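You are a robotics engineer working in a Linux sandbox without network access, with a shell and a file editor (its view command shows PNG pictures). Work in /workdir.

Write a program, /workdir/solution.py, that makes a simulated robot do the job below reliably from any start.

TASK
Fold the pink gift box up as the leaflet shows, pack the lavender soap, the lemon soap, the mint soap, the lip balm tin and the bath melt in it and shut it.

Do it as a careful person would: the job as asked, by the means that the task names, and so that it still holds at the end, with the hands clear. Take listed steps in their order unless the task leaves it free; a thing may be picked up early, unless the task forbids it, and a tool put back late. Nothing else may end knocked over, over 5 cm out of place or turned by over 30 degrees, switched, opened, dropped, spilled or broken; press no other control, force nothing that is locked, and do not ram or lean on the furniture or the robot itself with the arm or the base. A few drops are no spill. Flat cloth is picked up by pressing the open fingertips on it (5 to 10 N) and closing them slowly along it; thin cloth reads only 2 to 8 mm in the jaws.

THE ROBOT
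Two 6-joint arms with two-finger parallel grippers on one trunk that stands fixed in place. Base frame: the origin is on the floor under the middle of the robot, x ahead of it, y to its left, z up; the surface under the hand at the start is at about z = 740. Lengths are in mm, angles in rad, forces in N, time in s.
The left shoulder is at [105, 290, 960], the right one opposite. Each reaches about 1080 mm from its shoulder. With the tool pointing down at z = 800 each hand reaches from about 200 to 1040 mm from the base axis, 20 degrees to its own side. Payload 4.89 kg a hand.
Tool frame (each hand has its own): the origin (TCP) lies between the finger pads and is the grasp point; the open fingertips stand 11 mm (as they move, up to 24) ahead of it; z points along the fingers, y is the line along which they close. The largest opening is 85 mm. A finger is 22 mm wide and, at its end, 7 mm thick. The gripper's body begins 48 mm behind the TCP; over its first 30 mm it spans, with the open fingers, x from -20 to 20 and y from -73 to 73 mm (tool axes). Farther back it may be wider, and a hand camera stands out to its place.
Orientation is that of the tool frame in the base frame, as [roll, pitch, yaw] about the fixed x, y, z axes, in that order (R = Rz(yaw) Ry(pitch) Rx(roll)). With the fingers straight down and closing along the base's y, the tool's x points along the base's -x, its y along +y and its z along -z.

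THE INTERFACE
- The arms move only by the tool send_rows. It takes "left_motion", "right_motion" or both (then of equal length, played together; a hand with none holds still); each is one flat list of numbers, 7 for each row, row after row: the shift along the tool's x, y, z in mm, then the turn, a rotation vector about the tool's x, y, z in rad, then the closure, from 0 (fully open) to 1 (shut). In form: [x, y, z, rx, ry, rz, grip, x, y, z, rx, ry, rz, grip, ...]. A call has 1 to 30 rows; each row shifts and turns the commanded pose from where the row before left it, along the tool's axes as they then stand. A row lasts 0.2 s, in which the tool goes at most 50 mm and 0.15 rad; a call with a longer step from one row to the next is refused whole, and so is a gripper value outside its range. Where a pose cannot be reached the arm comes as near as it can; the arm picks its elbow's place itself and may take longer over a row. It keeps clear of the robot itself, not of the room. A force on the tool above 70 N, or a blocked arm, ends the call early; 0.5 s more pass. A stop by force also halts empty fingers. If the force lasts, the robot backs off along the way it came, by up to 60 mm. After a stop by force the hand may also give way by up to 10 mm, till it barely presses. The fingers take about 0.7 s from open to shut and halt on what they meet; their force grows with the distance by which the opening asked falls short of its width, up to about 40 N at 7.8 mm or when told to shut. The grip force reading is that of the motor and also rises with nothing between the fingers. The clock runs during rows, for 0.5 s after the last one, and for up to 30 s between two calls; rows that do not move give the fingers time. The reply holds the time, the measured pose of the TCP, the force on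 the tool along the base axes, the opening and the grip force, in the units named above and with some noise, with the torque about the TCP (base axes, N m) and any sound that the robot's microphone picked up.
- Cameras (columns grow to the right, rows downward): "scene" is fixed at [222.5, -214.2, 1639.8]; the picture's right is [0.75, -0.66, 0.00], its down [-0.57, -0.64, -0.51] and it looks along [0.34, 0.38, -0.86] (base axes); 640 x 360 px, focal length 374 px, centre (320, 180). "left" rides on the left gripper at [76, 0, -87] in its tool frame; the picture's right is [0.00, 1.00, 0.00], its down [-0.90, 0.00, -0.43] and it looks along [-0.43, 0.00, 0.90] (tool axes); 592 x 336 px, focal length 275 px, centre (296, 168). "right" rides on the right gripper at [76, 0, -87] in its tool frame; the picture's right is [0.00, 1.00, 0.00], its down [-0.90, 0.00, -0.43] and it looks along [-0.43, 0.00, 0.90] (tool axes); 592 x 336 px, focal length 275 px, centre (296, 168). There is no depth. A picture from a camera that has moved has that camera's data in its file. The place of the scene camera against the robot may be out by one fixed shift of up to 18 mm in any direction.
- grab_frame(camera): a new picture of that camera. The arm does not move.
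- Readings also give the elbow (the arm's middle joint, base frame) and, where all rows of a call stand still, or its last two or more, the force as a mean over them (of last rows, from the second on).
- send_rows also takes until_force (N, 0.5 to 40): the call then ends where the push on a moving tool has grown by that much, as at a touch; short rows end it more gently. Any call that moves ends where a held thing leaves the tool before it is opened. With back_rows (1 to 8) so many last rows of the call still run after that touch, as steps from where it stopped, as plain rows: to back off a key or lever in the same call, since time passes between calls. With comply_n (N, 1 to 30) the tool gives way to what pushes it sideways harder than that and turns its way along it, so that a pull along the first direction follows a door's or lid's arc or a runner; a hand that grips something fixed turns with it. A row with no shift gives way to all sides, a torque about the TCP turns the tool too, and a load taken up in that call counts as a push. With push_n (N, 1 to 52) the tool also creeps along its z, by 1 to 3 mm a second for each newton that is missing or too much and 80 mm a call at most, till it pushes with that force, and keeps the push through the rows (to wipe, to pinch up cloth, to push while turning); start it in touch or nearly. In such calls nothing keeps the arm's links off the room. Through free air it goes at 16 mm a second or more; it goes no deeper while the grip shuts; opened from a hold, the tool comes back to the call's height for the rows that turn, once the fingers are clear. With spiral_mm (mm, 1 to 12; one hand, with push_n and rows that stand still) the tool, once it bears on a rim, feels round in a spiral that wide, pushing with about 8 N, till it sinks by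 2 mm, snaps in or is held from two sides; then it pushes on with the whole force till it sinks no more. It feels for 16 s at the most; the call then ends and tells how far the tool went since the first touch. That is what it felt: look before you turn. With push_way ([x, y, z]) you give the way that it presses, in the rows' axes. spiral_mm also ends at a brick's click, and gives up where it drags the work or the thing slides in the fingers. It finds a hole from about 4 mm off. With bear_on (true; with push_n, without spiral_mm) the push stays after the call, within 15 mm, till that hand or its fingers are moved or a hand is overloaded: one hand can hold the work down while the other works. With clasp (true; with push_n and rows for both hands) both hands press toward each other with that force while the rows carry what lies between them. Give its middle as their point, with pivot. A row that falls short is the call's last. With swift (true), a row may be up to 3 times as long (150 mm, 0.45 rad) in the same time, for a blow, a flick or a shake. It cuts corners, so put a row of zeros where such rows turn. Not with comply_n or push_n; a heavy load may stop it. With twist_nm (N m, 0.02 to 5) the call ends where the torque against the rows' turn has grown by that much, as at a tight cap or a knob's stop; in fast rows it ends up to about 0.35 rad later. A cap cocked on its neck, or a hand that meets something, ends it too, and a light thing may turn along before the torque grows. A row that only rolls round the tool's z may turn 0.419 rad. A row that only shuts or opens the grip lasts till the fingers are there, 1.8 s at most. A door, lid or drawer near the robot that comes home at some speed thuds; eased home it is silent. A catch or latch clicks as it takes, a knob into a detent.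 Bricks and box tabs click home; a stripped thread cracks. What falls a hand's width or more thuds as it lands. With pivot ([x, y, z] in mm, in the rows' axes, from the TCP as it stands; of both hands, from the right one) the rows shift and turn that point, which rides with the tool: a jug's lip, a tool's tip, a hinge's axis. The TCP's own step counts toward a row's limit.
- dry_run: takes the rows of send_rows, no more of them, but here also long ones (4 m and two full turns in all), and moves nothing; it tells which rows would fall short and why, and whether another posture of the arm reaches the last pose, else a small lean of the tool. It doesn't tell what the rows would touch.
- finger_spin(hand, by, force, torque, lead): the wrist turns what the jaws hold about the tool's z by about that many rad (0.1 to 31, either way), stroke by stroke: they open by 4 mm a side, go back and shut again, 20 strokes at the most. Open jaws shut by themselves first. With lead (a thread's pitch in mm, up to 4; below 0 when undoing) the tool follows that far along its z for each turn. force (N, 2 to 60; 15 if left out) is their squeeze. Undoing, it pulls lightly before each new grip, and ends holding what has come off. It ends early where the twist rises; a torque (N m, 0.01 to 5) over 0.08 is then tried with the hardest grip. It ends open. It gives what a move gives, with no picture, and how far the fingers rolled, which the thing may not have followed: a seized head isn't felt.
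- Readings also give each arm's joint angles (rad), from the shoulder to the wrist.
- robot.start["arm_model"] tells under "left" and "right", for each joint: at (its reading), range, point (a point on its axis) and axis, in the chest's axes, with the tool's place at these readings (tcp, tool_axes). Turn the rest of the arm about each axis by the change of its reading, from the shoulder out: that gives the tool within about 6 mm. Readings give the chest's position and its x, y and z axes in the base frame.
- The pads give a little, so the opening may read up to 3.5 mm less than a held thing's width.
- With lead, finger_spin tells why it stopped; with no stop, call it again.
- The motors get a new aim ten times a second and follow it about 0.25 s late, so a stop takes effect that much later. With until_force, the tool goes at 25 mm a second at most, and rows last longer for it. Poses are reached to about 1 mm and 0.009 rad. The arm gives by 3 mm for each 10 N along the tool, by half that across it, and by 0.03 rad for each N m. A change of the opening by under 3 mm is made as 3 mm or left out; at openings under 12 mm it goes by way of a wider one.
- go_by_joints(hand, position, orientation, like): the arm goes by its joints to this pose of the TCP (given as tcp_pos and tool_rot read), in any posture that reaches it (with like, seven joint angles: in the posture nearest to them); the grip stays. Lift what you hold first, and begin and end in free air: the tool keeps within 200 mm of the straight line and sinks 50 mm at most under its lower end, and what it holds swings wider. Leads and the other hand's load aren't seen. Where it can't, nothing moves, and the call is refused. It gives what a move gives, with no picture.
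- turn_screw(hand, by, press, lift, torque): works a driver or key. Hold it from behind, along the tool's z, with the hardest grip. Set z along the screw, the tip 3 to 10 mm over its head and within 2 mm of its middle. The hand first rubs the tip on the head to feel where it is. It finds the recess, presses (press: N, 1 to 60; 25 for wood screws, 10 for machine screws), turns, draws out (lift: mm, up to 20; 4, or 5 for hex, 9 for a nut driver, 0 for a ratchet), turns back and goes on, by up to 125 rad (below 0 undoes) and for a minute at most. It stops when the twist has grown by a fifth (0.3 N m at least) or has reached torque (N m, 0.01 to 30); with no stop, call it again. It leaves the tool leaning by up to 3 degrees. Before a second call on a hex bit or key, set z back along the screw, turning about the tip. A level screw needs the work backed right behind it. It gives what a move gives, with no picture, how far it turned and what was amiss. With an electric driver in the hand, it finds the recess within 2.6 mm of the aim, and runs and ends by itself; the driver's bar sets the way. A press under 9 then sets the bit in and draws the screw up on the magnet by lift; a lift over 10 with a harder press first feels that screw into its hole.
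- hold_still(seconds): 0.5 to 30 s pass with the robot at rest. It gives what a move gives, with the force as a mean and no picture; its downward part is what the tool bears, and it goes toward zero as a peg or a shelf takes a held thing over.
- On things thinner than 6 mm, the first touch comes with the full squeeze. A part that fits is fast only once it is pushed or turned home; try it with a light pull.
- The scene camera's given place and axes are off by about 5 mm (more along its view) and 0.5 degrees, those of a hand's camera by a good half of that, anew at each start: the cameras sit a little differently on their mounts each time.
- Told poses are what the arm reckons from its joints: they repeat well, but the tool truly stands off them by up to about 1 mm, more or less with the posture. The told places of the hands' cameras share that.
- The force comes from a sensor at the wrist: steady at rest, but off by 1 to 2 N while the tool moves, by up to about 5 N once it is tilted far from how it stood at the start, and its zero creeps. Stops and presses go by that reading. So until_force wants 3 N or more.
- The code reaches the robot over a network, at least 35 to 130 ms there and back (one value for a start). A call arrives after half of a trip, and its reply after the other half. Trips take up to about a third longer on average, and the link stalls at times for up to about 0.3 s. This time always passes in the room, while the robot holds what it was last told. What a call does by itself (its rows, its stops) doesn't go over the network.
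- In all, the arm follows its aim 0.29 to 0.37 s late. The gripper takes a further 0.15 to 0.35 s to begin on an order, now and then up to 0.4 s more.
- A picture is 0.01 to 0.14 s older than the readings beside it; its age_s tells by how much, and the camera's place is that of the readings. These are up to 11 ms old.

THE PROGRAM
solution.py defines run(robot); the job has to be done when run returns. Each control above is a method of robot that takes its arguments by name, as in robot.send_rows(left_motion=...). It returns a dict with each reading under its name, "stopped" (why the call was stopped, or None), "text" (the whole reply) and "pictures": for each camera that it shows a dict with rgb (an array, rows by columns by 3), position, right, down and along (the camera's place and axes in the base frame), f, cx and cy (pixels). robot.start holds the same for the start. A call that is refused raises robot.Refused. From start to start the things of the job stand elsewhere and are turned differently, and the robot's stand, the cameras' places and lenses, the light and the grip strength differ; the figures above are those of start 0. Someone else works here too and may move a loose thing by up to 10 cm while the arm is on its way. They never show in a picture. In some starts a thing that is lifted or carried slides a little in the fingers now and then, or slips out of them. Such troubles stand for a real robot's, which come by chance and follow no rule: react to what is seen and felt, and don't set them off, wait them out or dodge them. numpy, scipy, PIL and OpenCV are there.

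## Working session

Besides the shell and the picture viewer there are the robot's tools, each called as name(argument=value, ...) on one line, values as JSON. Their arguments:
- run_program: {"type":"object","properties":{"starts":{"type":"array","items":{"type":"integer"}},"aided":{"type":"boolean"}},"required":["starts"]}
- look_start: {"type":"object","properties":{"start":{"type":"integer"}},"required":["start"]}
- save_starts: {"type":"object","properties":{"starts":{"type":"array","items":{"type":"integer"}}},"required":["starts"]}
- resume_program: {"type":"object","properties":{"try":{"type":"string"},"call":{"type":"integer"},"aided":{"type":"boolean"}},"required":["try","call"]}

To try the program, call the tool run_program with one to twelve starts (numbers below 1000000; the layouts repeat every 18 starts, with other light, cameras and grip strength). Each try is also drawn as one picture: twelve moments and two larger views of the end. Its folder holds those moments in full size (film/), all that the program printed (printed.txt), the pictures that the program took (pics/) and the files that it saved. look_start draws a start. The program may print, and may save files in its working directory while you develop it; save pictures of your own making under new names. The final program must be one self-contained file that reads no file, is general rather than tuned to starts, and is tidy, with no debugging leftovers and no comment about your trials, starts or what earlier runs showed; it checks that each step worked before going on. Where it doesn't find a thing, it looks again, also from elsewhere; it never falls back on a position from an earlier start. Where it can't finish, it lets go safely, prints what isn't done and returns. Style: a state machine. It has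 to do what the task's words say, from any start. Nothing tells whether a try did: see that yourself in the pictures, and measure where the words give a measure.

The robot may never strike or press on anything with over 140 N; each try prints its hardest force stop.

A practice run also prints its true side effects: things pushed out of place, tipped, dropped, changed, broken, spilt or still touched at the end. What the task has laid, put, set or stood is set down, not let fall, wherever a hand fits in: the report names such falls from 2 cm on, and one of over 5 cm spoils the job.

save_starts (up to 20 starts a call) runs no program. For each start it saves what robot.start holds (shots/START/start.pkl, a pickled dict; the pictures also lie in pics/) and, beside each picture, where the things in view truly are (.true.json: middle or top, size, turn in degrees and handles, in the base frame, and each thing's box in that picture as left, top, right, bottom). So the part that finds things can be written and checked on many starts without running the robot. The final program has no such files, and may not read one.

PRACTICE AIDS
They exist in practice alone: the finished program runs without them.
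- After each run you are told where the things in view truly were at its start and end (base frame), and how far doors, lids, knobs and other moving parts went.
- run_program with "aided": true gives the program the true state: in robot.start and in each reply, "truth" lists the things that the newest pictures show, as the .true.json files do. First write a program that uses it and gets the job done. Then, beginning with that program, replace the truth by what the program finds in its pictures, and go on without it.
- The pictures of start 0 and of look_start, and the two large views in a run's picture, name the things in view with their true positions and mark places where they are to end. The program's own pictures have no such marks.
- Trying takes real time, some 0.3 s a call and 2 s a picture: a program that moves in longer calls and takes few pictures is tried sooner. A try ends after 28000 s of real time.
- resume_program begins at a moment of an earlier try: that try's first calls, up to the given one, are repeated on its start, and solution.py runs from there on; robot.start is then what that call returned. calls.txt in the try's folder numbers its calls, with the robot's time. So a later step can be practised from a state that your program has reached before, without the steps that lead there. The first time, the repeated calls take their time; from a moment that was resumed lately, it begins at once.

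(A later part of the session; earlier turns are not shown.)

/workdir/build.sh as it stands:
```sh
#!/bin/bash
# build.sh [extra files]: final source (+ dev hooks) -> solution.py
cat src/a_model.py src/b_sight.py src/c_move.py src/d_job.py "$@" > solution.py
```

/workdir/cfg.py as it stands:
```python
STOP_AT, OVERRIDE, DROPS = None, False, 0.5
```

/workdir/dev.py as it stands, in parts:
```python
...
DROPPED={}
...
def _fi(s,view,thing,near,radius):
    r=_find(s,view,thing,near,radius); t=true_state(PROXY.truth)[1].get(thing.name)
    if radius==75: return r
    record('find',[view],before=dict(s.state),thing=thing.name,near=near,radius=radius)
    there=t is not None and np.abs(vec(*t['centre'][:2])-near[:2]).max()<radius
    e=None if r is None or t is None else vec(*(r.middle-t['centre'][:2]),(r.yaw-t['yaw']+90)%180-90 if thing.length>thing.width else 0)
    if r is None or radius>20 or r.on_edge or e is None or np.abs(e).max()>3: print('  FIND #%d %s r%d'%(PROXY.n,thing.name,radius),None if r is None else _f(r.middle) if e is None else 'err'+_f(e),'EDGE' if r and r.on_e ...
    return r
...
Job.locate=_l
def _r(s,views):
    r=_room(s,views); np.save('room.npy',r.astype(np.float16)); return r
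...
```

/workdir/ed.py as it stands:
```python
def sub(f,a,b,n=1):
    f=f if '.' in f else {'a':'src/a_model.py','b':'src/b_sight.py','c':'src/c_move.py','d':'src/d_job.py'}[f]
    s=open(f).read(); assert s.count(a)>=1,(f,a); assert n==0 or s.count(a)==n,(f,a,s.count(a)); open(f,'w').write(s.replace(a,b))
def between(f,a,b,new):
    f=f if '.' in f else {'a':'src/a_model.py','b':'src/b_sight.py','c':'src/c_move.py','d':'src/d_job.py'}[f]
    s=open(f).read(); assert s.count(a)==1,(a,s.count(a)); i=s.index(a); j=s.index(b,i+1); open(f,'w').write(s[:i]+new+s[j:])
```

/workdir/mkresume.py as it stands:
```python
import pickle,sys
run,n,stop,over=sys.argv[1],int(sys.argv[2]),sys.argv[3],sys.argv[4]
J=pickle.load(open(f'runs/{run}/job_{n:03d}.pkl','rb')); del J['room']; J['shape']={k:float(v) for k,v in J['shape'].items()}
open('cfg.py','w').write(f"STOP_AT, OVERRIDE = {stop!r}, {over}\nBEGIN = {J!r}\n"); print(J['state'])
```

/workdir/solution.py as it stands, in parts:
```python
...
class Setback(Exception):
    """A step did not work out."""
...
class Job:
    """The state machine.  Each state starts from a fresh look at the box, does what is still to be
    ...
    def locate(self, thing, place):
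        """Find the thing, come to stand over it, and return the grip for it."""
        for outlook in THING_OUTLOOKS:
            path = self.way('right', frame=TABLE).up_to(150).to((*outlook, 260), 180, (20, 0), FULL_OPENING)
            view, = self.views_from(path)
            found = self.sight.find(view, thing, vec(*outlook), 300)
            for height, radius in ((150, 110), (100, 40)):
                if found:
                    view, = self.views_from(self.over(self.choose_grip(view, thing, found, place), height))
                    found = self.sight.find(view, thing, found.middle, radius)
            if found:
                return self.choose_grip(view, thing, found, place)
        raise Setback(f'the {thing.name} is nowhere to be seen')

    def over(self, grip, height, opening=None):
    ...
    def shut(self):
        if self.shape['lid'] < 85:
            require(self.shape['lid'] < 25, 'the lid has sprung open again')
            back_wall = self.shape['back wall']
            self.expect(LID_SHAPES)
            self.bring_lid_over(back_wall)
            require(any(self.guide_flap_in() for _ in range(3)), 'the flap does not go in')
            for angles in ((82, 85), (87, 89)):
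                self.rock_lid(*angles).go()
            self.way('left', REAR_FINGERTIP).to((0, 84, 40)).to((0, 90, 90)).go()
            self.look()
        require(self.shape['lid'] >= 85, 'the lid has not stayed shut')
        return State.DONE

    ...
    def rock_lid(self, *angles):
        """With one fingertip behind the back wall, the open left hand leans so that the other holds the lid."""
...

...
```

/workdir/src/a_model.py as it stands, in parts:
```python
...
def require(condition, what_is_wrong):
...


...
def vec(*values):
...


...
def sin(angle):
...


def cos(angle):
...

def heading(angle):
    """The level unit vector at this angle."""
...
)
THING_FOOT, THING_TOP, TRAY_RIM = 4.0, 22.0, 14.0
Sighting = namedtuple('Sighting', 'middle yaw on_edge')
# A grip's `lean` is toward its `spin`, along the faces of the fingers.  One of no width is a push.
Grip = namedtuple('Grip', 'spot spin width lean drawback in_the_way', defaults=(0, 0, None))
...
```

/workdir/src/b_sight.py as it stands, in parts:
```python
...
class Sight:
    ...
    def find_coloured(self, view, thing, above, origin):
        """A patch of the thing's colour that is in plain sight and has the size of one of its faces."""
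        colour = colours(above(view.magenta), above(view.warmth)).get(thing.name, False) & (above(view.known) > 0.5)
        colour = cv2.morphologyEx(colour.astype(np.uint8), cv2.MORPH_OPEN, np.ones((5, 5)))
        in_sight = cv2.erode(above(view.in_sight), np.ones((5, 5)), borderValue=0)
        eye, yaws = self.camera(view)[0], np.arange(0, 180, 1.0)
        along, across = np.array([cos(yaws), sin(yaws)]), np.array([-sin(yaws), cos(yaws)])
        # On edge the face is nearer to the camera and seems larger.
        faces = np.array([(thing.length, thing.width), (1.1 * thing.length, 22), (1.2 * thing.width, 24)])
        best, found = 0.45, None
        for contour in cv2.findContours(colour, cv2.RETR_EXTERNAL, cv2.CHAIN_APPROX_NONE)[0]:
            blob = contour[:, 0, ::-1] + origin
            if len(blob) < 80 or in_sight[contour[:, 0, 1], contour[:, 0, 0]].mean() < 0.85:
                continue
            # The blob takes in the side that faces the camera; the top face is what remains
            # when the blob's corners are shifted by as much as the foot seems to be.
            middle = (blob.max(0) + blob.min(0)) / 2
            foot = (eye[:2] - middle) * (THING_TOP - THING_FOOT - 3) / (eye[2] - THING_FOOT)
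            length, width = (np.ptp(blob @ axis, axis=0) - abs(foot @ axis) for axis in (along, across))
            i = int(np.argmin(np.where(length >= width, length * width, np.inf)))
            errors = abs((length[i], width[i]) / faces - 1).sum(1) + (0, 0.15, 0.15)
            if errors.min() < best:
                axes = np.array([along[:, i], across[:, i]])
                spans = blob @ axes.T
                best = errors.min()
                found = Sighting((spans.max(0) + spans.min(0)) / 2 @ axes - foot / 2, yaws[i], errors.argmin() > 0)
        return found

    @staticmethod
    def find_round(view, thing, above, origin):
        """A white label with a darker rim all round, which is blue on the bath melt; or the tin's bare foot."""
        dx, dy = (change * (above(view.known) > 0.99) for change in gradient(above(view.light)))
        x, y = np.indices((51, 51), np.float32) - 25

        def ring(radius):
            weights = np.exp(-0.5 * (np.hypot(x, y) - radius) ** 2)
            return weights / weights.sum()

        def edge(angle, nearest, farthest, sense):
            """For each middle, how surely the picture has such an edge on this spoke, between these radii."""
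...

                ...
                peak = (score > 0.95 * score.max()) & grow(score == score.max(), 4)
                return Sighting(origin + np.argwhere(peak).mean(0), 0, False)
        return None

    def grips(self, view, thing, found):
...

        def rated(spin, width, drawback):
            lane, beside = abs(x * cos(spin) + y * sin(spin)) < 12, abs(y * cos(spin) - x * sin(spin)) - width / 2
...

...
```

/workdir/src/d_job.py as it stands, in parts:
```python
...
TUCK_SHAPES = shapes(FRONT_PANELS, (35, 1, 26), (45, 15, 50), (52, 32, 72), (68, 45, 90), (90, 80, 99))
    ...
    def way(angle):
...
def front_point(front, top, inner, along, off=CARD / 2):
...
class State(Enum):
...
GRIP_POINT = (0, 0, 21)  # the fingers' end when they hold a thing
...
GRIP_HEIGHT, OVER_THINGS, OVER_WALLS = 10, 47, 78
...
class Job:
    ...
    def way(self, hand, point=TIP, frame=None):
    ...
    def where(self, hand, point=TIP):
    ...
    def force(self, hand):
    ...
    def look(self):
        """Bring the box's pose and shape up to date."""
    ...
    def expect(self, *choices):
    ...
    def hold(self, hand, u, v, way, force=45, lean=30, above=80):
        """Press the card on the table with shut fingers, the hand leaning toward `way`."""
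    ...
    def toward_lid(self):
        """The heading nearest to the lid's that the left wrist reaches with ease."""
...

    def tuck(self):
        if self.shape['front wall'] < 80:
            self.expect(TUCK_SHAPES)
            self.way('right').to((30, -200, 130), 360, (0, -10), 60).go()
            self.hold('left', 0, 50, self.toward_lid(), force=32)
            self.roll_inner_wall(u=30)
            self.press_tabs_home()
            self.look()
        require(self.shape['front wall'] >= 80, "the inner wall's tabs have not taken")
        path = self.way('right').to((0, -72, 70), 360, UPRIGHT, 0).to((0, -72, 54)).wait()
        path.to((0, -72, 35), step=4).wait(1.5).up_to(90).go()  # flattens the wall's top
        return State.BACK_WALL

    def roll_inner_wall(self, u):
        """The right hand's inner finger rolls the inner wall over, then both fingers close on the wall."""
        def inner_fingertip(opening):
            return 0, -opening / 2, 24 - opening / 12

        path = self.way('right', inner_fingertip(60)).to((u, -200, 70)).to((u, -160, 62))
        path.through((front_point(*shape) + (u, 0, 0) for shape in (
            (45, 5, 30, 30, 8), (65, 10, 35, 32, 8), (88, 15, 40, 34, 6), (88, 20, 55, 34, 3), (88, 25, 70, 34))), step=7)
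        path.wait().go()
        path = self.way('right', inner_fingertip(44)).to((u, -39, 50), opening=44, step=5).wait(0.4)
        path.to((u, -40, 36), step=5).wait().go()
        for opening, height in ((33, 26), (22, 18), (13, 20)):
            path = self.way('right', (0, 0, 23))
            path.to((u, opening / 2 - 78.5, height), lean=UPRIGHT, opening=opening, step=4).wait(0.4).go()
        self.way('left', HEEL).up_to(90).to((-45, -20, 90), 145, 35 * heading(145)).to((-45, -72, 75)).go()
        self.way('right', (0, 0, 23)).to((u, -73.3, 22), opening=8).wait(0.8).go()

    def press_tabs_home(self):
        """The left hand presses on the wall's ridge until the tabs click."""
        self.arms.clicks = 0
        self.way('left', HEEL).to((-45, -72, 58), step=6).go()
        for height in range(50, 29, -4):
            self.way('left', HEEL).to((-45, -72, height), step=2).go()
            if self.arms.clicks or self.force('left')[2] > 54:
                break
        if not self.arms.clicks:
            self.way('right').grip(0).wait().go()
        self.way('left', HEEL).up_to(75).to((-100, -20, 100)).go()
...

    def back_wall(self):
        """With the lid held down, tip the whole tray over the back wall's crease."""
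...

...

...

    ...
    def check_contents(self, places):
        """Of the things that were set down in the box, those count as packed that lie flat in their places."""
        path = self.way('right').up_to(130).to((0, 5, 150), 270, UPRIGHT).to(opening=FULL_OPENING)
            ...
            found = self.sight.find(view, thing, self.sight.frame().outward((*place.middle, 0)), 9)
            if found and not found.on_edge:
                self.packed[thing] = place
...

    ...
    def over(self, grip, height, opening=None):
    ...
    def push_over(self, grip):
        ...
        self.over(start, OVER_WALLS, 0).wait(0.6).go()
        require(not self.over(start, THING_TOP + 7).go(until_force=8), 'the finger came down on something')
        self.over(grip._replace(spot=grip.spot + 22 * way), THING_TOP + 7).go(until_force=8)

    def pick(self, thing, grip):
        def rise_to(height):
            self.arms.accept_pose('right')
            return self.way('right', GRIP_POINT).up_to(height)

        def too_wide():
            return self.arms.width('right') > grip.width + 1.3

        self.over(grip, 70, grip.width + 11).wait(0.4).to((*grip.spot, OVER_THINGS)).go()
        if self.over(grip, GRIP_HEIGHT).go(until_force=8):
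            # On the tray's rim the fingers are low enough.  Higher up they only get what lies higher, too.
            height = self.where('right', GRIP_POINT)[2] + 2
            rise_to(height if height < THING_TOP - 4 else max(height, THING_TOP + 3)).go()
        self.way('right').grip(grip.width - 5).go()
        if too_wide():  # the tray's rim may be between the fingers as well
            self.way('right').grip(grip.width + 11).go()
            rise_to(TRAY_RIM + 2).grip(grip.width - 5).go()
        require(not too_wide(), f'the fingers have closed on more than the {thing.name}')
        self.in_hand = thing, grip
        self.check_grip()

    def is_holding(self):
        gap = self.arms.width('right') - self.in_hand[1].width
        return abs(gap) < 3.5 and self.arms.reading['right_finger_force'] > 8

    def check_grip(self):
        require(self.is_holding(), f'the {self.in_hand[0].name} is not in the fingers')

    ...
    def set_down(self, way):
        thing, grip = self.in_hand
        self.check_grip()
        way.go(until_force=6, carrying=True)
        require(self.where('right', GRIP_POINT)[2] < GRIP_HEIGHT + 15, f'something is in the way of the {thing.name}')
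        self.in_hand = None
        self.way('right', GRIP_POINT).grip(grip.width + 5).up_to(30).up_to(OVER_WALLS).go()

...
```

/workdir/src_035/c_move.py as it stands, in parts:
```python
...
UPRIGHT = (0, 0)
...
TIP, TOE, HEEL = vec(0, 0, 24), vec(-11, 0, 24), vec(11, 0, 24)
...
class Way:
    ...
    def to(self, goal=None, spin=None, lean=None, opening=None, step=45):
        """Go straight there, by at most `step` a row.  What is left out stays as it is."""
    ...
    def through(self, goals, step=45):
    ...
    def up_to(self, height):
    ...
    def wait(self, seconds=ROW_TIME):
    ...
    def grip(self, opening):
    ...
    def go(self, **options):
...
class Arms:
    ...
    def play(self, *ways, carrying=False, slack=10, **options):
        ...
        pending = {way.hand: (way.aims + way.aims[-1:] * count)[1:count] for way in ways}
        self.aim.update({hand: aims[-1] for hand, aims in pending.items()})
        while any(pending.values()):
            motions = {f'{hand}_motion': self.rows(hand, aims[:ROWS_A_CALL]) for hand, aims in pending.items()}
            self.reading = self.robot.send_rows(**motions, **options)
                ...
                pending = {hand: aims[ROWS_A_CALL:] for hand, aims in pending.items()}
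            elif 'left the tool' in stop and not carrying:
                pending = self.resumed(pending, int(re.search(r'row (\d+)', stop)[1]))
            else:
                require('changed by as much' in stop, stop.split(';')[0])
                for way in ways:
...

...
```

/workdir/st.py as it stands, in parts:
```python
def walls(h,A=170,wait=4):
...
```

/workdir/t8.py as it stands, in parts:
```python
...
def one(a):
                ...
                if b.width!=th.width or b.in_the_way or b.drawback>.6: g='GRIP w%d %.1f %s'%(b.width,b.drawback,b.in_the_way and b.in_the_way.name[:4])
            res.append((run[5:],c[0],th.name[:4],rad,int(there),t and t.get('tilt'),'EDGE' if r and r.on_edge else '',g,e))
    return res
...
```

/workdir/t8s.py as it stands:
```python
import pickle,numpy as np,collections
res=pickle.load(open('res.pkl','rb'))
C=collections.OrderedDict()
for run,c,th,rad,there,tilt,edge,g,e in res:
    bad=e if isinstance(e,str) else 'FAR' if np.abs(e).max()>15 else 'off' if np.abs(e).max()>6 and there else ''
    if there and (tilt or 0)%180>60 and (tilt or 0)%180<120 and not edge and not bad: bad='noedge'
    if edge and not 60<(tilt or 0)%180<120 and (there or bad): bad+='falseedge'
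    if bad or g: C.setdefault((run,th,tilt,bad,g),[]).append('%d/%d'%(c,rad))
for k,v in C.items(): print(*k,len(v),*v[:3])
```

```bash
cd /workdir && cp -r src src_036 && cat > e14.py <<'EOF'
from ed import *
# model
sub('a','''THING_FOOT, THING_TOP, TRAY_RIM = 4.0, 22.0, 14.0
Sighting = namedtuple('Sighting', 'middle yaw on_edge')
''','''THICKNESS, THING_FOOT, THING_TOP, TRAY_RIM, HEADROOM = 18, 4.0, 22.0, 14.0, 40
Sighting = namedtuple('Sighting', 'middle yaw tall')
''')
# sight
between('b','''        # On edge the face is nearer''','''    @staticmethod
    def find_round''','''        sizes = {THICKNESS: (thing.length, thing.width), thing.length: (thing.width, THICKNESS),
                 thing.width: (thing.length, THICKNESS)}  # of the upper face, by how tall the thing stands
        best, found = 0.45, None
        for contour in cv2.findContours(colour, cv2.RETR_EXTERNAL, cv2.CHAIN_APPROX_NONE)[0]:
            cells = contour[:, 0, ::-1]
            if len(cells) < 80 or in_sight[tuple(cells.T)].mean() < 0.85:
                continue
            for tall, size in sizes.items():
                # The blob takes in the side that faces the camera; the upper face is what remains
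                # when the blob's corners are shifted by as much as the foot seems to be.
                blob = eye[:2] + (origin + cells - eye[:2]) * (eye[2] - THING_FOOT - tall) / (eye[2] - THING_TOP)
                foot = (eye[:2] - (blob.max(0) + blob.min(0)) / 2) * (tall - 3) / (eye[2] - THING_FOOT)
                length, width = (np.ptp(blob @ axis, axis=0) - abs(foot @ axis) for axis in (along, across))
                i = int(np.argmin(np.where(length >= width, length * width, np.inf)))
                error = (abs(vec(length[i], width[i]) - size) / np.maximum(size, 28)).sum() + 0.1 * (tall > THICKNESS)
                if error < best:
                    axes = np.array([along[:, i], across[:, i]])
                    spans = blob @ axes.T
                    best, found = error, Sighting((spans.max(0) + spans.min(0)) / 2 @ axes - foot / 2, yaws[i], tall)
        return found

''')
sub('b','np.argwhere(peak).mean(0), 0, False)','np.argwhere(peak).mean(0), 0, THICKNESS)')
between('b','''        def rated(spin''','''@@END@@''','') if 0 else None
s=open('src/b_sight.py').read(); i=s.index('        def rated(spin')
s=s[:i]+'''        ways = [(found.yaw, 0, 3.5)]
        if found.tall == THICKNESS and thing.length == thing.width:
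            ways += [(spin, thing.width, 0) for spin in range(0, 180, 10)]
        elif found.tall < HEADROOM:
            across = thing.width if found.tall == THICKNESS else THICKNESS
            ways += [(found.yaw, across, 0), (found.yaw + 90, thing.length, 0.35)]
        for spin, width, drawback in ways:
            lane, beside = abs(x * cos(spin) + y * sin(spin)) < 12, abs(y * cos(spin) - x * sin(spin)) - width / 2
            on_walls = walls[lane & (beside < (26 if width else 44))].mean()
            drawback += 4 * (on_walls > 0) + 10 * on_walls
            if not width:
                yield Grip(found.middle, spin, width, drawback=drawback)
            elif not walls[lane & (beside < 8)].any():
                drawback += np.average(clutter, weights=np.clip(23 - beside, 0, 8) * lane * (beside > 5))
                under = {other: mask[lane & (abs(beside - 9) < 4)].mean() for other, mask in neighbours.items()}
                in_the_way = max(under, key=under.get) if any(under.values()) else None
                drawback += bool(in_the_way) + 3 * sum(under.values())
                yield Grip(found.middle, spin, width, drawback=drawback, in_the_way=in_the_way)


'''
open('src/b_sight.py','w').write(s)
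# moving
sub('c','''        self.aim.update({hand: aims[-1] for hand, aims in pending.items()})
''','''        self.aim.update({hand: aims[-1] for hand, aims in pending.items()})
        interruptions = 0
''')
sub('c','''            elif 'left the tool' in stop and not carrying:
''','''            elif 'left the tool' in stop and not carrying:
                interruptions += 1
                require(interruptions <= 5, 'the fingers are jammed')
''')
# tuck
between('d','''    def tuck(self):''','''    def back_wall(self):''','''    def tuck(self):
        if self.shape['front wall'] < 80:
            rolled = self.shape['wall top'] + self.shape['inner wall'] > 90
            self.expect(TUCK_SHAPES)
            self.way('right').to((30, -200, 130), 360, (0, -10), 60).go()
            self.hold('left', 0, 50, self.toward_lid(), force=32)
            self.roll_inner_wall(30, rolled)
            self.press_tabs_home(30)
            self.look()
        require(self.shape['front wall'] >= 80, "the inner wall's tabs have not taken")
        path = self.way('right').to((0, -72, 70), 360, UPRIGHT, 0).to((0, -72, 54)).wait()
        path.to((0, -72, 35), step=4).wait(1.5).up_to(90).go()  # flattens the wall's top
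        return State.BACK_WALL

    def roll_inner_wall(self, u, rolled):
        """The right hand's inner finger rolls the inner wall over, then both fingers close on the wall."""
        def inner_fingertip(opening):
            return 0, -opening / 2, 24 - opening / 12

        if rolled:  # it already lies over the ears, so the outer finger stands the front wall up
            path = self.way('right', inner_fingertip(44)).to((u, -105, 90), lean=(0, -35), opening=44)
            path.to((u, -105, 60)).to((u, -46, 62), step=6)
        else:
            path = self.way('right', inner_fingertip(60)).to((u, -200, 70)).to((u, -160, 62))
            path.through((front_point(*shape) + (u, 0, 0) for shape in (
                (45, 5, 30, 30, 8), (65, 10, 35, 32, 8), (88, 15, 40, 34, 6), (88, 20, 55, 34, 3), (88, 25, 70, 34))), 7)
        path.wait().go()
        path = self.way('right', inner_fingertip(44)).to((u, -39, 50), lean=(0, -10), opening=44, step=5).wait(0.4)
        path.to((u, -40, 36), step=5).wait().go()
        for opening, height in ((33, 26), (22, 18), (13, 20)):
            path = self.way('right', (0, 0, 23))
            path.to((u, opening / 2 - 78.5, height), lean=UPRIGHT, opening=opening, step=4).wait(0.4).go()
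        require(self.arms.width('right') < 26, 'the inner wall has not rolled over')

    def press_tabs_home(self, u):
        """While the right hand keeps the wall together, the left presses on its ridge until both tabs click."""
        self.arms.clicks = 0
        self.way('left', HEEL).up_to(90).to((-45, -20, 90), 145, 35 * heading(145)).to((-45, -73, 75)).go()
        for v, opening in ((-73, 8), (-75, 4), (-73, 11)):
            self.way('right', (0, 0, 23)).to((u, -73.3, 22), opening=opening).wait(0.8).go()
            self.way('left', HEEL).to((-45, v, 58), step=6).go()
            for height in range(50, 29, -4):
                self.way('left', HEEL).to((-45, v, height), step=2).go()
                if self.arms.clicks > 1 or self.force('left')[2] > 54:
                    break
            self.way('left', HEEL).up_to(75).go()
            if self.arms.clicks > 1:
                break
        self.way('left', HEEL).to((-100, -20, 100)).go()
        self.way('right').grip(21).up_to(90).go()

''')
# packing
sub('d','''            if found and not found.on_edge:''','''            if found and found.tall < HEADROOM:''')
sub('d','those count as packed that lie flat in their places','those count as packed that lie in their places')
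sub('d','THING_TOP + 7','THING_TOP + 12',2)
between('d','''    def pick(self''','''    def check_grip''','''    def pick(self, thing, grip):
        def close_at(height):
            self.way('right', GRIP_POINT).up_to(height).grip(grip.width - 5).go()
            return self.arms.width('right') - grip.width

        self.over(grip, 70, grip.width + 11).wait(0.4).to((*grip.spot, OVER_THINGS)).go()
        height = GRIP_HEIGHT
        if self.over(grip, height).go(until_force=8):
            # On the tray's rim the fingers are low enough.  Higher up they only get what lies higher, too.
            height = self.where('right', GRIP_POINT)[2] + 2
            height = height if height < THING_TOP - 4 else max(height, THING_TOP + 3)
        excess = close_at(height)
        if excess > 1.3 and height < TRAY_RIM + 2:  # the rim may be between the fingers as well
            self.way('right').grip(grip.width + 11).go()
            excess = close_at(TRAY_RIM + 2)
        require(excess < 6, f'the fingers have closed on more than the {thing.name}')
        self.in_hand = thing, grip
        self.check_grip()

    def is_holding(self):
        return self.arms.width('right') > self.in_hand[1].width - 3.5 and self.arms.reading['right_finger_force'] > 8

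''')
sub('d','''        self.way('right', GRIP_POINT).grip(grip.width + 5).up_to(30)''','''        self.way('right', GRIP_POINT).grip(self.arms.width('right') + 6).up_to(30)''')
sub('d','''        thing, grip = self.in_hand
        self.check_grip()
''','''        name = self.in_hand[0].name
        self.check_grip()
''')
sub('d',"f'something is in the way of the {thing.name}')","f'something is in the way of the {name}')")
sub('t8.py',"'EDGE' if r and r.on_edge","'EDGE' if r and r.tall>18")
sub('dev.py','r.on_edge or','r.tall>18 or'); sub('dev.py',"'EDGE' if r and r.on_edge","'EDGE%d'%r.tall if r and r.tall>18")
EOF
python3 e14.py && awk 'length>120{print FILENAME": "FNR}' src/*.py; tail -c 200 src/b_sight.py | cat -A | tail -4; time python3 t8.py 035 036; python3 t8s.py | cut -c1-100 | grep -v "GRIP w52 0\."
```

```text
src/d_job.py: 490
                drawback += bool(in_the_way) + 3 * sum(under.values())$
                yield Grip(found.middle, spin, width, drawback=drawback, in_the_way=in_the_way)$
$
$
733 1952
035_start18 lemo 0 offfalseedge  1 221/300
035_start18 mint 88  GRIP w0 3.5 None 1 277/40
035_start18 mint 88  GRIP w18 0.5 None 1 296/40
035_start18 mint 90 noedge  1 314/300
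035_start18 mint 90  GRIP w0 3.5 None 2 327/40 396/40
035_start18 mint 90  GRIP w18 0.6 None 2 346/40 415/40
035_start21 mint 0 offfalseedge  1 171/110
035_start22 lip  0 FAR  1 176/40
035_start22 lemo 0 NONE  1 262/300
035_start25 lemo 0 offfalseedge  1 172/110
035_start25 lave 23 off  1 193/40
035_start29 mint 0 offfalseedge  1 183/110
035_start30 lemo 0 offfalseedge  3 179/300 197/300 218/300
035_start34 lemo 0 offfalseedge  8 177/300 195/300 213/300
035_start34 lave 0  GRIP w52 1.8 lemo 1 201/40
035_start34 lave 0  GRIP w52 2.0 lemo 1 219/40
035_start34 lave 0  GRIP w52 1.9 lemo 1 255/40
035_start34 lave 0  GRIP w52 1.7 lemo 1 273/40
035_start34 mint 0 offfalseedge  1 288/300
035_start34 lip  0 off  4 384/300 387/110 390/40
035_start34 bath 0 NONE  1 399/14
035_start34 lip  73 noedge  1 456/300
035_start34 lip  73 NONE  2 459/110 479/110
035_start35 lave 143  GRIP w52 2.4 lemo 1 217/40
035_start35 lave 146  GRIP w52 2.4 mint 1 235/40
035_start35 lemo 0 NONE  2 308/300 328/300
035_start35 mint 0 offfalseedge  1 325/14
035_start48 lemo 0 offfalseedge  9 169/300 187/300 202/300
035_start48 lave 76 off  1 194/300
035_start48 lave 76 noedge  2 222/110 274/110
035_start48 lave 78 noedge  1 257/110
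035_start48 lave 76  GRIP w0 3.5 None 1 277/40
035_start48 lave 89  GRIP w0 3.5 None 1 295/40
036_start36 lemo 0 offfalseedge  1 215/300
036_start36 lemo 16 off  1 235/300
036_start36 lemo 18 off  1 256/300
036_start40 lemo 12  GRIP w34 2.0 mint 1 210/40
036_start40 mint 0 NONE  2 276/300 318/300
036_start42 mint 0 offfalseedge  1 174/110
036_start42 mint 0 falseedge  2 192/110 204/300
036_start45 lemo 0 NONE  1 181/110
036_start45 mint 0 off  2 214/300 237/300
036_start45 mint 0 NONE  6 217/110 220/40 240/110
036_start45 mint 0 falseedge  2 339/110 405/110
036_start45 bath 0  GRIP w44 1.5 lip  2 342/40 408/40
036_start45 bath 0  GRIP w44 1.6 lip  1 430/40
036_start49 mint 0 offfalseedge  1 347/110
036_start50 lemo 90  GRIP w0 3.5 None 1 266/40
036_start52 lemo 0 offfalseedge  2 178/300 196/300
036_start52 mint 0 falseedge  1 198/300
036_start66 lemo 0 offfalseedge  6 169/300 187/300 210/300
036_start66 lave 81 off  2 191/300 216/300
036_start66 mint 0 offfalseedge  2 194/110 387/110
036_start66 lave 81  GRIP w0 3.5 None 1 390/40
036_start66 lave 80 off  1 432/300
real	5m33.822s
user	9m19.542s
sys	1m27.757s
```

```bash
cd /workdir && python3 t14.py 035/30,179,lem 035/21,171,mint 035/35,325,mint 036/66,169,lem 035/34,177,lem 036/42,174,mint 035/18,277,mint 036/50,266,lem | cut -c1-200; python3 -c "
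import cv2;m=cv2.imread('v/a.png');cv2.imwrite('v/a.png',cv2.resize(m,None,fx=.8,fy=.8,interpolation=cv2.INTER_AREA))"
```

```text
035/30,179,lem near [ 400. -160.] 300 found Sighting(middle=array([ 262.71915466, -252.61015157]), yaw=np.float64(90.0), tall=52) true [255.0, -261.0, 753.0]
035/21,171,mint near [ 400.86570861 -224.63972665] 110 found Sighting(middle=array([ 407.67669006, -166.04567967]), yaw=np.float64(166.0), tall=52) true [416.0, -163.0, 753.0]
035/35,325,mint near [491.61389035 178.67718855] 75 found Sighting(middle=array([444.84679608, 197.86050676]), yaw=np.float64(131.0), tall=52) true [448.0, 207.0, 752.0]
036/66,169,lem near [ 400. -160.] 300 found Sighting(middle=array([ 261.86041003, -253.8748794 ]), yaw=np.float64(90.0), tall=52) true [255.0, -261.0, 753.0]
035/34,177,lem near [ 400. -160.] 300 found Sighting(middle=array([ 493.22668676, -103.34352271]), yaw=np.float64(164.0), tall=52) true [501.0, -100.0, 753.0]
036/42,174,mint near [ 417.44978474 -242.39620545] 110 found Sighting(middle=array([ 441.00596387, -188.79166646]), yaw=np.float64(150.0), tall=52) true [450.0, -189.0, 753.0]
035/18,277,mint near [530.67706674  81.47434133] 75 found Sighting(middle=array([534.52275216,  72.74376869]), yaw=np.float64(119.0), tall=52) true [533.0, 79.0, 764.0]
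036/50,266,lem near [370.13162076 -72.90629878] 75 found Sighting(middle=array([370.96996101, -80.99909635]), yaw=np.float64(95.0), tall=52) true [371.0, -77.0, 761.0]
```

View /workdir/v/a.png

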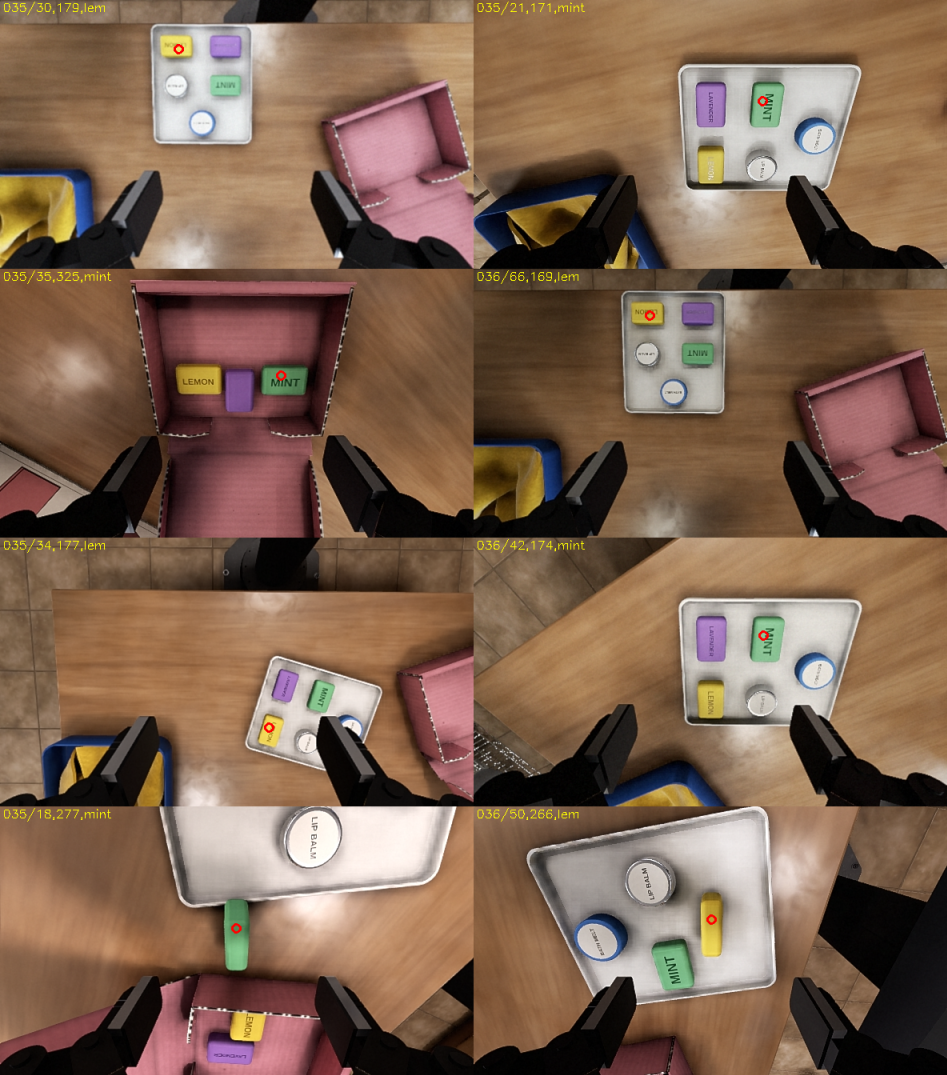

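```bash
cd /workdir && cat > e15.py <<'EOF'
from ed import *
between('b','''        sizes = {THICKNESS''','''        best, found = 0.45''','')
sub('b','''            for tall, size in sizes.items():
''','''            for tall, wide in ((THICKNESS, thing.width), (thing.width, THICKNESS)):
''')
sub('b','''                error = (abs(vec(length[i], width[i]) - size) / np.maximum(size, 28)).sum() + 0.1 * (tall > THICKNESS)
''','''                error = abs(length[i] / thing.length - 1) + abs(width[i] - wide) / thing.width + 0.12 * (tall > wide)
''')
sub('b','has the size of one of its faces','has its size, lying flat or on edge')
sub('d','''            path.through((front_point(*shape) + (u, 0, 0) for shape in (
                (45, 5, 30, 30, 8), (65, 10, 35, 32, 8), (88, 15, 40, 34, 6), (88, 20, 55, 34, 3), (88, 25, 70, 34))), 7)
''','''            for stage in ((45, 5, 30, 30, 8), (65, 10, 35, 32, 8), (88, 15, 40, 34, 6), (88, 20, 55, 34, 3),
                          (88, 25, 70, 34)):
                path.to(front_point(*stage) + (u, 0, 0), step=7)
''')
EOF
python3 e15.py && awk 'length>120{print FILENAME": "FNR}' src/*.py; (python3 t8.py 035 036; python3 t8s.py | cut -c1-100 | grep -v "GRIP w52 0\.") > t8.out 2>&1 &
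cd /workdir; python3 mkresume.py 036_start49 120 BACK_WALL False; cat cfg.py | cut -c1-200; grep -c . runs/036_start49/calls.txt; sed -n 116,124p runs/036_start49/calls.txt | cut -c1-100; ./build.sh dev.py cfg.py
```

```text
TUCK
STOP_AT, OVERRIDE = 'BACK_WALL', False
BEGIN = {'state': 'TUCK', 'n': 120, 'shape': {'x': 521.8911340126259, 'y': 143.53810509426148, 'yaw': -65.6240161137532, 'base': 0.0, 'front wall': 50.75447090572095, 'wall top': 33.48257514271023, 'i
656
116 268.4 s grab_frame
117 271.0 s send_rows
118 272.8 s send_rows
119 272.9 s grab_frame
120 273.0 s grab_frame
121 275.7 s send_rows
122 280.9 s send_rows
123 281.9 s send_rows
124 288.1 s send_rows
```

resume_program(try="036_start49", call=120, aided=true)

```text
start 49: the program ran to its end; ended at 321 s after 22 calls; force stops 0; side effects: none; picture: runs/037_start49/film.png
truly, at the start (base frame, mm): pink gift box middle [447.0, 172.0, 741.0], turned -64.0 degrees; lavender soap middle [523.0, -93.0, 753.0], turned 144.0 degrees; pink gift box inside top [448.0, 172.0, 743.0], turned -64.0 degrees; lemon soap middle [457.0, -45.0, 753.0], turned 144.0 degrees; mint soap middle [486.0, -145.0, 753.0], turned 144.0 degrees; lip balm tin middle [417.0, -98.0, 753.0], turned 144.0 degrees; bath melt middle [416.0, -173.0, 753.0], turned 144.0 degrees; pink gift box lid flap middle [704.0, 298.0, 741.0], turned to 0.0 degrees (shut 90.0, open 0.0); pink gift box left lid wing middle [579.0, 354.0, 741.0], turned to 0.0 degrees (shut 90.0, open 0.0); pink gift box lid middle [623.0, 258.0, 741.0], turned to 0.0 degrees (shut 90.0, open 0.0); yellow towel middle [624.0, -424.0, 765.0], its own corners [[664.0, -365.0, 747.0], [724.0, -497.0, 757.0], [620.0, -467.0, 813.0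], [540.0, -365.0, 747.0]], 30% lying open; small towel tub middle [650.0, -425.0, 762.0], turned -90.0 degrees; pink gift box left back ear middle [486.0, 319.0, 741.0], turned to 0.0 degrees (shut 90.0, open 0.0); pink gift box right lid wing middle [672.0, 165.0, 741.0], turned to 0.0 degrees (shut 90.0, open 0.0); pink gift box back wall middle [537.0, 216.0, 741.0], turned to -0.0 degrees (shut 90.0, open 0.0); gift box leaflet middle [923.0, 174.0, 873.0], turned -88.0 degrees
truly, at the end (base frame, mm): pink gift box middle [521.0, 144.0, 742.0], turned -66.0 degrees; lavender soap middle [523.0, -93.0, 753.0], turned 144.0 degrees; pink gift box inside top [523.0, 144.0, 743.0], turned -66.0 degrees; lemon soap middle [457.0, -45.0, 753.0], turned 144.0 degrees; mint soap middle [486.0, -145.0, 753.0], turned 144.0 degrees; lip balm tin middle [417.0, -98.0, 753.0], turned 144.0 degrees; bath melt middle [416.0, -173.0, 753.0], turned 144.0 degrees; pink gift box wall top middle [454.0, 114.0, 790.0], turned to 86.7 degrees (shut 90.0, open 0.0); pink gift box inner wall middle [458.0, 115.0, 766.0], turned to 92.5 degrees (shut 90.0, open 0.0); pink gift box front wall middle [451.0, 112.0, 766.0], turned to 89.4 degrees (shut 90.0, open 0.0); pink gift box right side middle [559.0, 60.0, 766.0], turned to 89.2 degrees (shut 90.0, open 0.0); pink gift box left side middle [484.0, 228.0, 766.0], turned to 89.2 degrees (shut 90.0, open 0.0); pink gift box left back ear middle [564.0, 234.0, 766.0], turned to 84.9 degrees (shut 90.0, open 0.0); pink gift box right back ear middle [618.0, 116.0, 766.0], turned to 82.5 degrees (shut 90.0, open 0.0); pink gift box back wall middle [613.0, 185.0, 742.0], turned to -0.0 degrees (shut 90.0, open 0.0); white treat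 tray middle [453.0, -121.0, 747.0], turned 144.0 degrees
truly, parts that move: pink gift box lid flap turns from 90 (shut) to 0 (open) degrees: 0 at the start, 0 to 0 on the way, 0 at the end; pink gift box left lid wing turns from 90 (shut) to 0 (open) degrees: 0 at the start, 0 to 0 on the way, 0 at the end; pink gift box lid turns from 90 (shut) to 0 (open) degrees: 0 at the start, -0.2 to 0 on the way, -0.2 at the end; pink gift box left back ear turns from 90 (shut) to 0 (open) degrees: 0 at the start, -77 to 162.9 on the way, 84.9 at the end; pink gift box right lid wing turns from 90 (shut) to 0 (open) degrees: 0 at the start, 0 to 0 on the way, 0 at the end; pink gift box back wall turns from 90 (shut) to 0 (open) degrees: -0 at the start, -0 to 0.1 on the way, -0 at the end; pink gift box left side turns from 90 (shut) to 0 (open) degrees: 0 at the start, 0 to 160.4 on the way, 89.2 at the end; pink gift box right front ear turns from 90 (shut) to 0 (open) degrees: -0 at the start, -74.2 to 162.1 on the way, 89.6 at the end
```

```bash
cd /workdir; grep -vE "views_from" runs/037_start49/log.txt | cut -c1-150; cat t8.out
```

```text
== TUCK after #120
#121 275s tuck r (31.9 -197.9 130.2) F(1 -1 1) w60/0 fw=50 wt=38 iw=74 ls=89 lfe=87 lbe=85 rs=88 rfe=86 x=520 y=143 yaw=-66
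#122 280s hold l (3.3 43.2 8.0) F(-4 -5 31) w0/10 rbe=83
#123 281s hold l (3.3 43.2 8.0) F(1 -1 30) w0/10
#124 285s roll_inner_wall r (31.5 -61.6 46.5) F(1 -4 1) w45/1 fw=83 rfe=89
#125 288s roll_inner_wall r (31.7 -60.2 29.1) F(0 -2 2) w45/1 fw=80 wt=42 iw=83
#126 290s roll_inner_wall r (31.8 -61.6 25.6) F(-1 -2 1) w34/2 fw=89 wt=44 iw=92
#127 292s roll_inner_wall r (31.5 -66.4 17.7) F(1 -1 2) w23/2 wt=51 iw=106
#128 294s roll_inner_wall r (31.3 -70.4 18.2) F(1 1 -2) w14/2 iw=118
#129 297s press_tabs_home l (-36.8 -76.3 82.2) F(-0 0 1) w0/16
#130 299s press_tabs_home r (31.4 -71.7 20.4) F(0 -1 0) w11/5 wt=54 iw=121 lfe=90 x=521
#131 300s press_tabs_home l (-37.4 -76.8 65.4) F(0 0 2) w0/16
#132 302s press_tabs_home l (-38.0 -75.1 59.9) F(1 5 9) w0/16 wt=57
#133 303s press_tabs_home l (-37.4 -74.2 58.5) F(1 4 15) w0/16 wt=64 iw=115
#134 304s press_tabs_home l (-37.6 -73.4 56.8) F(-1 6 21) w0/16 wt=79 iw=101
#135 305s press_tabs_home l (-37.3 -73.3 56.0) F(-1 3 32) w0/16 wt=83 iw=98 heard: click, click
#136 306s press_tabs_home l (-37.5 -78.7 82.2) F(0 1 1) w0/16
#137 308s press_tabs_home l (-92.0 -25.3 107.7) F(0 0 1) w0/16
#138 310s press_tabs_home r (31.6 -73.3 89.1) F(0 0 0) w21/0
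  TRACK #141 ok=1 a=0.89 cpu 0.7 err (0.0 2.2 0.2) 
#142 321s tuck r (1.2 -70.4 89.3) F(0 -0 0) w0/16 wt=87 iw=92
== BACK_WALL after #142
733 1952
035_start18 mint 88  GRIP w18 0.3 None 1 277/40
035_start18 mint 88  GRIP w18 0.5 None 1 296/40
035_start18 mint 90 noedge  1 314/300
035_start18 mint 90  GRIP w18 0.3 None 2 327/40 396/40
035_start18 mint 90  GRIP w18 0.6 None 2 346/40 415/40
035_start22 lip  0 FAR  1 176/40
035_start22 lemo 0 NONE  1 262/300
035_start25 lave 23 off  1 193/40
035_start34 lave 0  GRIP w52 1.8 lemo 1 201/40
035_start34 lave 0  GRIP w52 2.0 lemo 1 219/40
035_start34 lave 0  GRIP w52 1.9 lemo 1 255/40
035_start34 lave 0  GRIP w52 1.7 lemo 1 273/40
035_start34 lip  0 off  4 384/300 387/110 390/40
035_start34 bath 0 NONE  1 399/14
035_start34 lip  73 noedge  1 456/300
035_start34 lip  73 NONE  2 459/110 479/110
035_start35 lave 143  GRIP w52 2.4 lemo 1 217/40
035_start35 lave 146  GRIP w52 2.4 mint 1 235/40
035_start35 lemo 0 NONE  2 308/300 328/300
035_start48 lave 76 off  1 194/300
035_start48 lave 76 noedge  2 222/110 274/110
035_start48 lave 78 noedge  1 257/110
036_start36 lemo 16 off  1 235/300
036_start36 lemo 18 off  1 256/300
036_start40 lemo 12  GRIP w34 2.0 mint 1 210/40
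036_start40 mint 0 NONE  2 276/300 318/300
036_start42 mint 0 falseedge  2 192/110 204/300
036_start45 lemo 0 NONE  1 181/110
036_start45 mint 0 off  2 214/300 237/300
036_start45 mint 0 NONE  6 217/110 220/40 240/110
036_start45 mint 0 falseedge  2 339/110 405/110
036_start45 bath 0  GRIP w44 1.5 lip  2 342/40 408/40
036_start45 bath 0  GRIP w44 1.6 lip  1 430/40
036_start50 lemo 90  GRIP w18 0.2 None 1 266/40
036_start66 lave 81 off  1 216/300
036_start66 lave 80 off  1 432/300
```

```bash
cd /workdir && cat > e16.py <<'EOF'
from ed import *
sub('d','''            require(self.shape['lid'] < 25, 'the lid has sprung open again')
''','')
sub('d','''        raise Setback(f'the {thing.name} is nowhere to be seen')
''','''        self.order.sort(key=lambda other: other is thing)  # it may turn up when the others are gone
        raise Setback(f'the {thing.name} is nowhere to be seen')
''')
sub('dev.py','def _r(s,views):','''FAIL_SHUT=0; _guide=Job.guide_flap_in
def _g(s):
    rng=np.random.default_rng(int(PROXY.t*100))
    if 'shut' not in DROPPED:
        DROPPED['shut']=1
        if rng.random()<FAIL_SHUT:
            s.rock_lid(58,61).go()
            if rng.random()<.6: s.rock_lid(65,69,73,76).go()
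            raise Setback('DEV FAIL of the lid')
    return _guide(s)
Job.guide_flap_in=_g
def _r(s,views):''')
EOF
python3 e16.py; echo "STOP_AT, OVERRIDE, DROPS, FAIL_SHUT = None, False, 0.5, 0.5" > cfg.py; ./build.sh dev.py cfg.py; python3 -c "import ast;ast.parse(open('solution.py').read())"; cp -r src src_038
```

```text
(no output)
```

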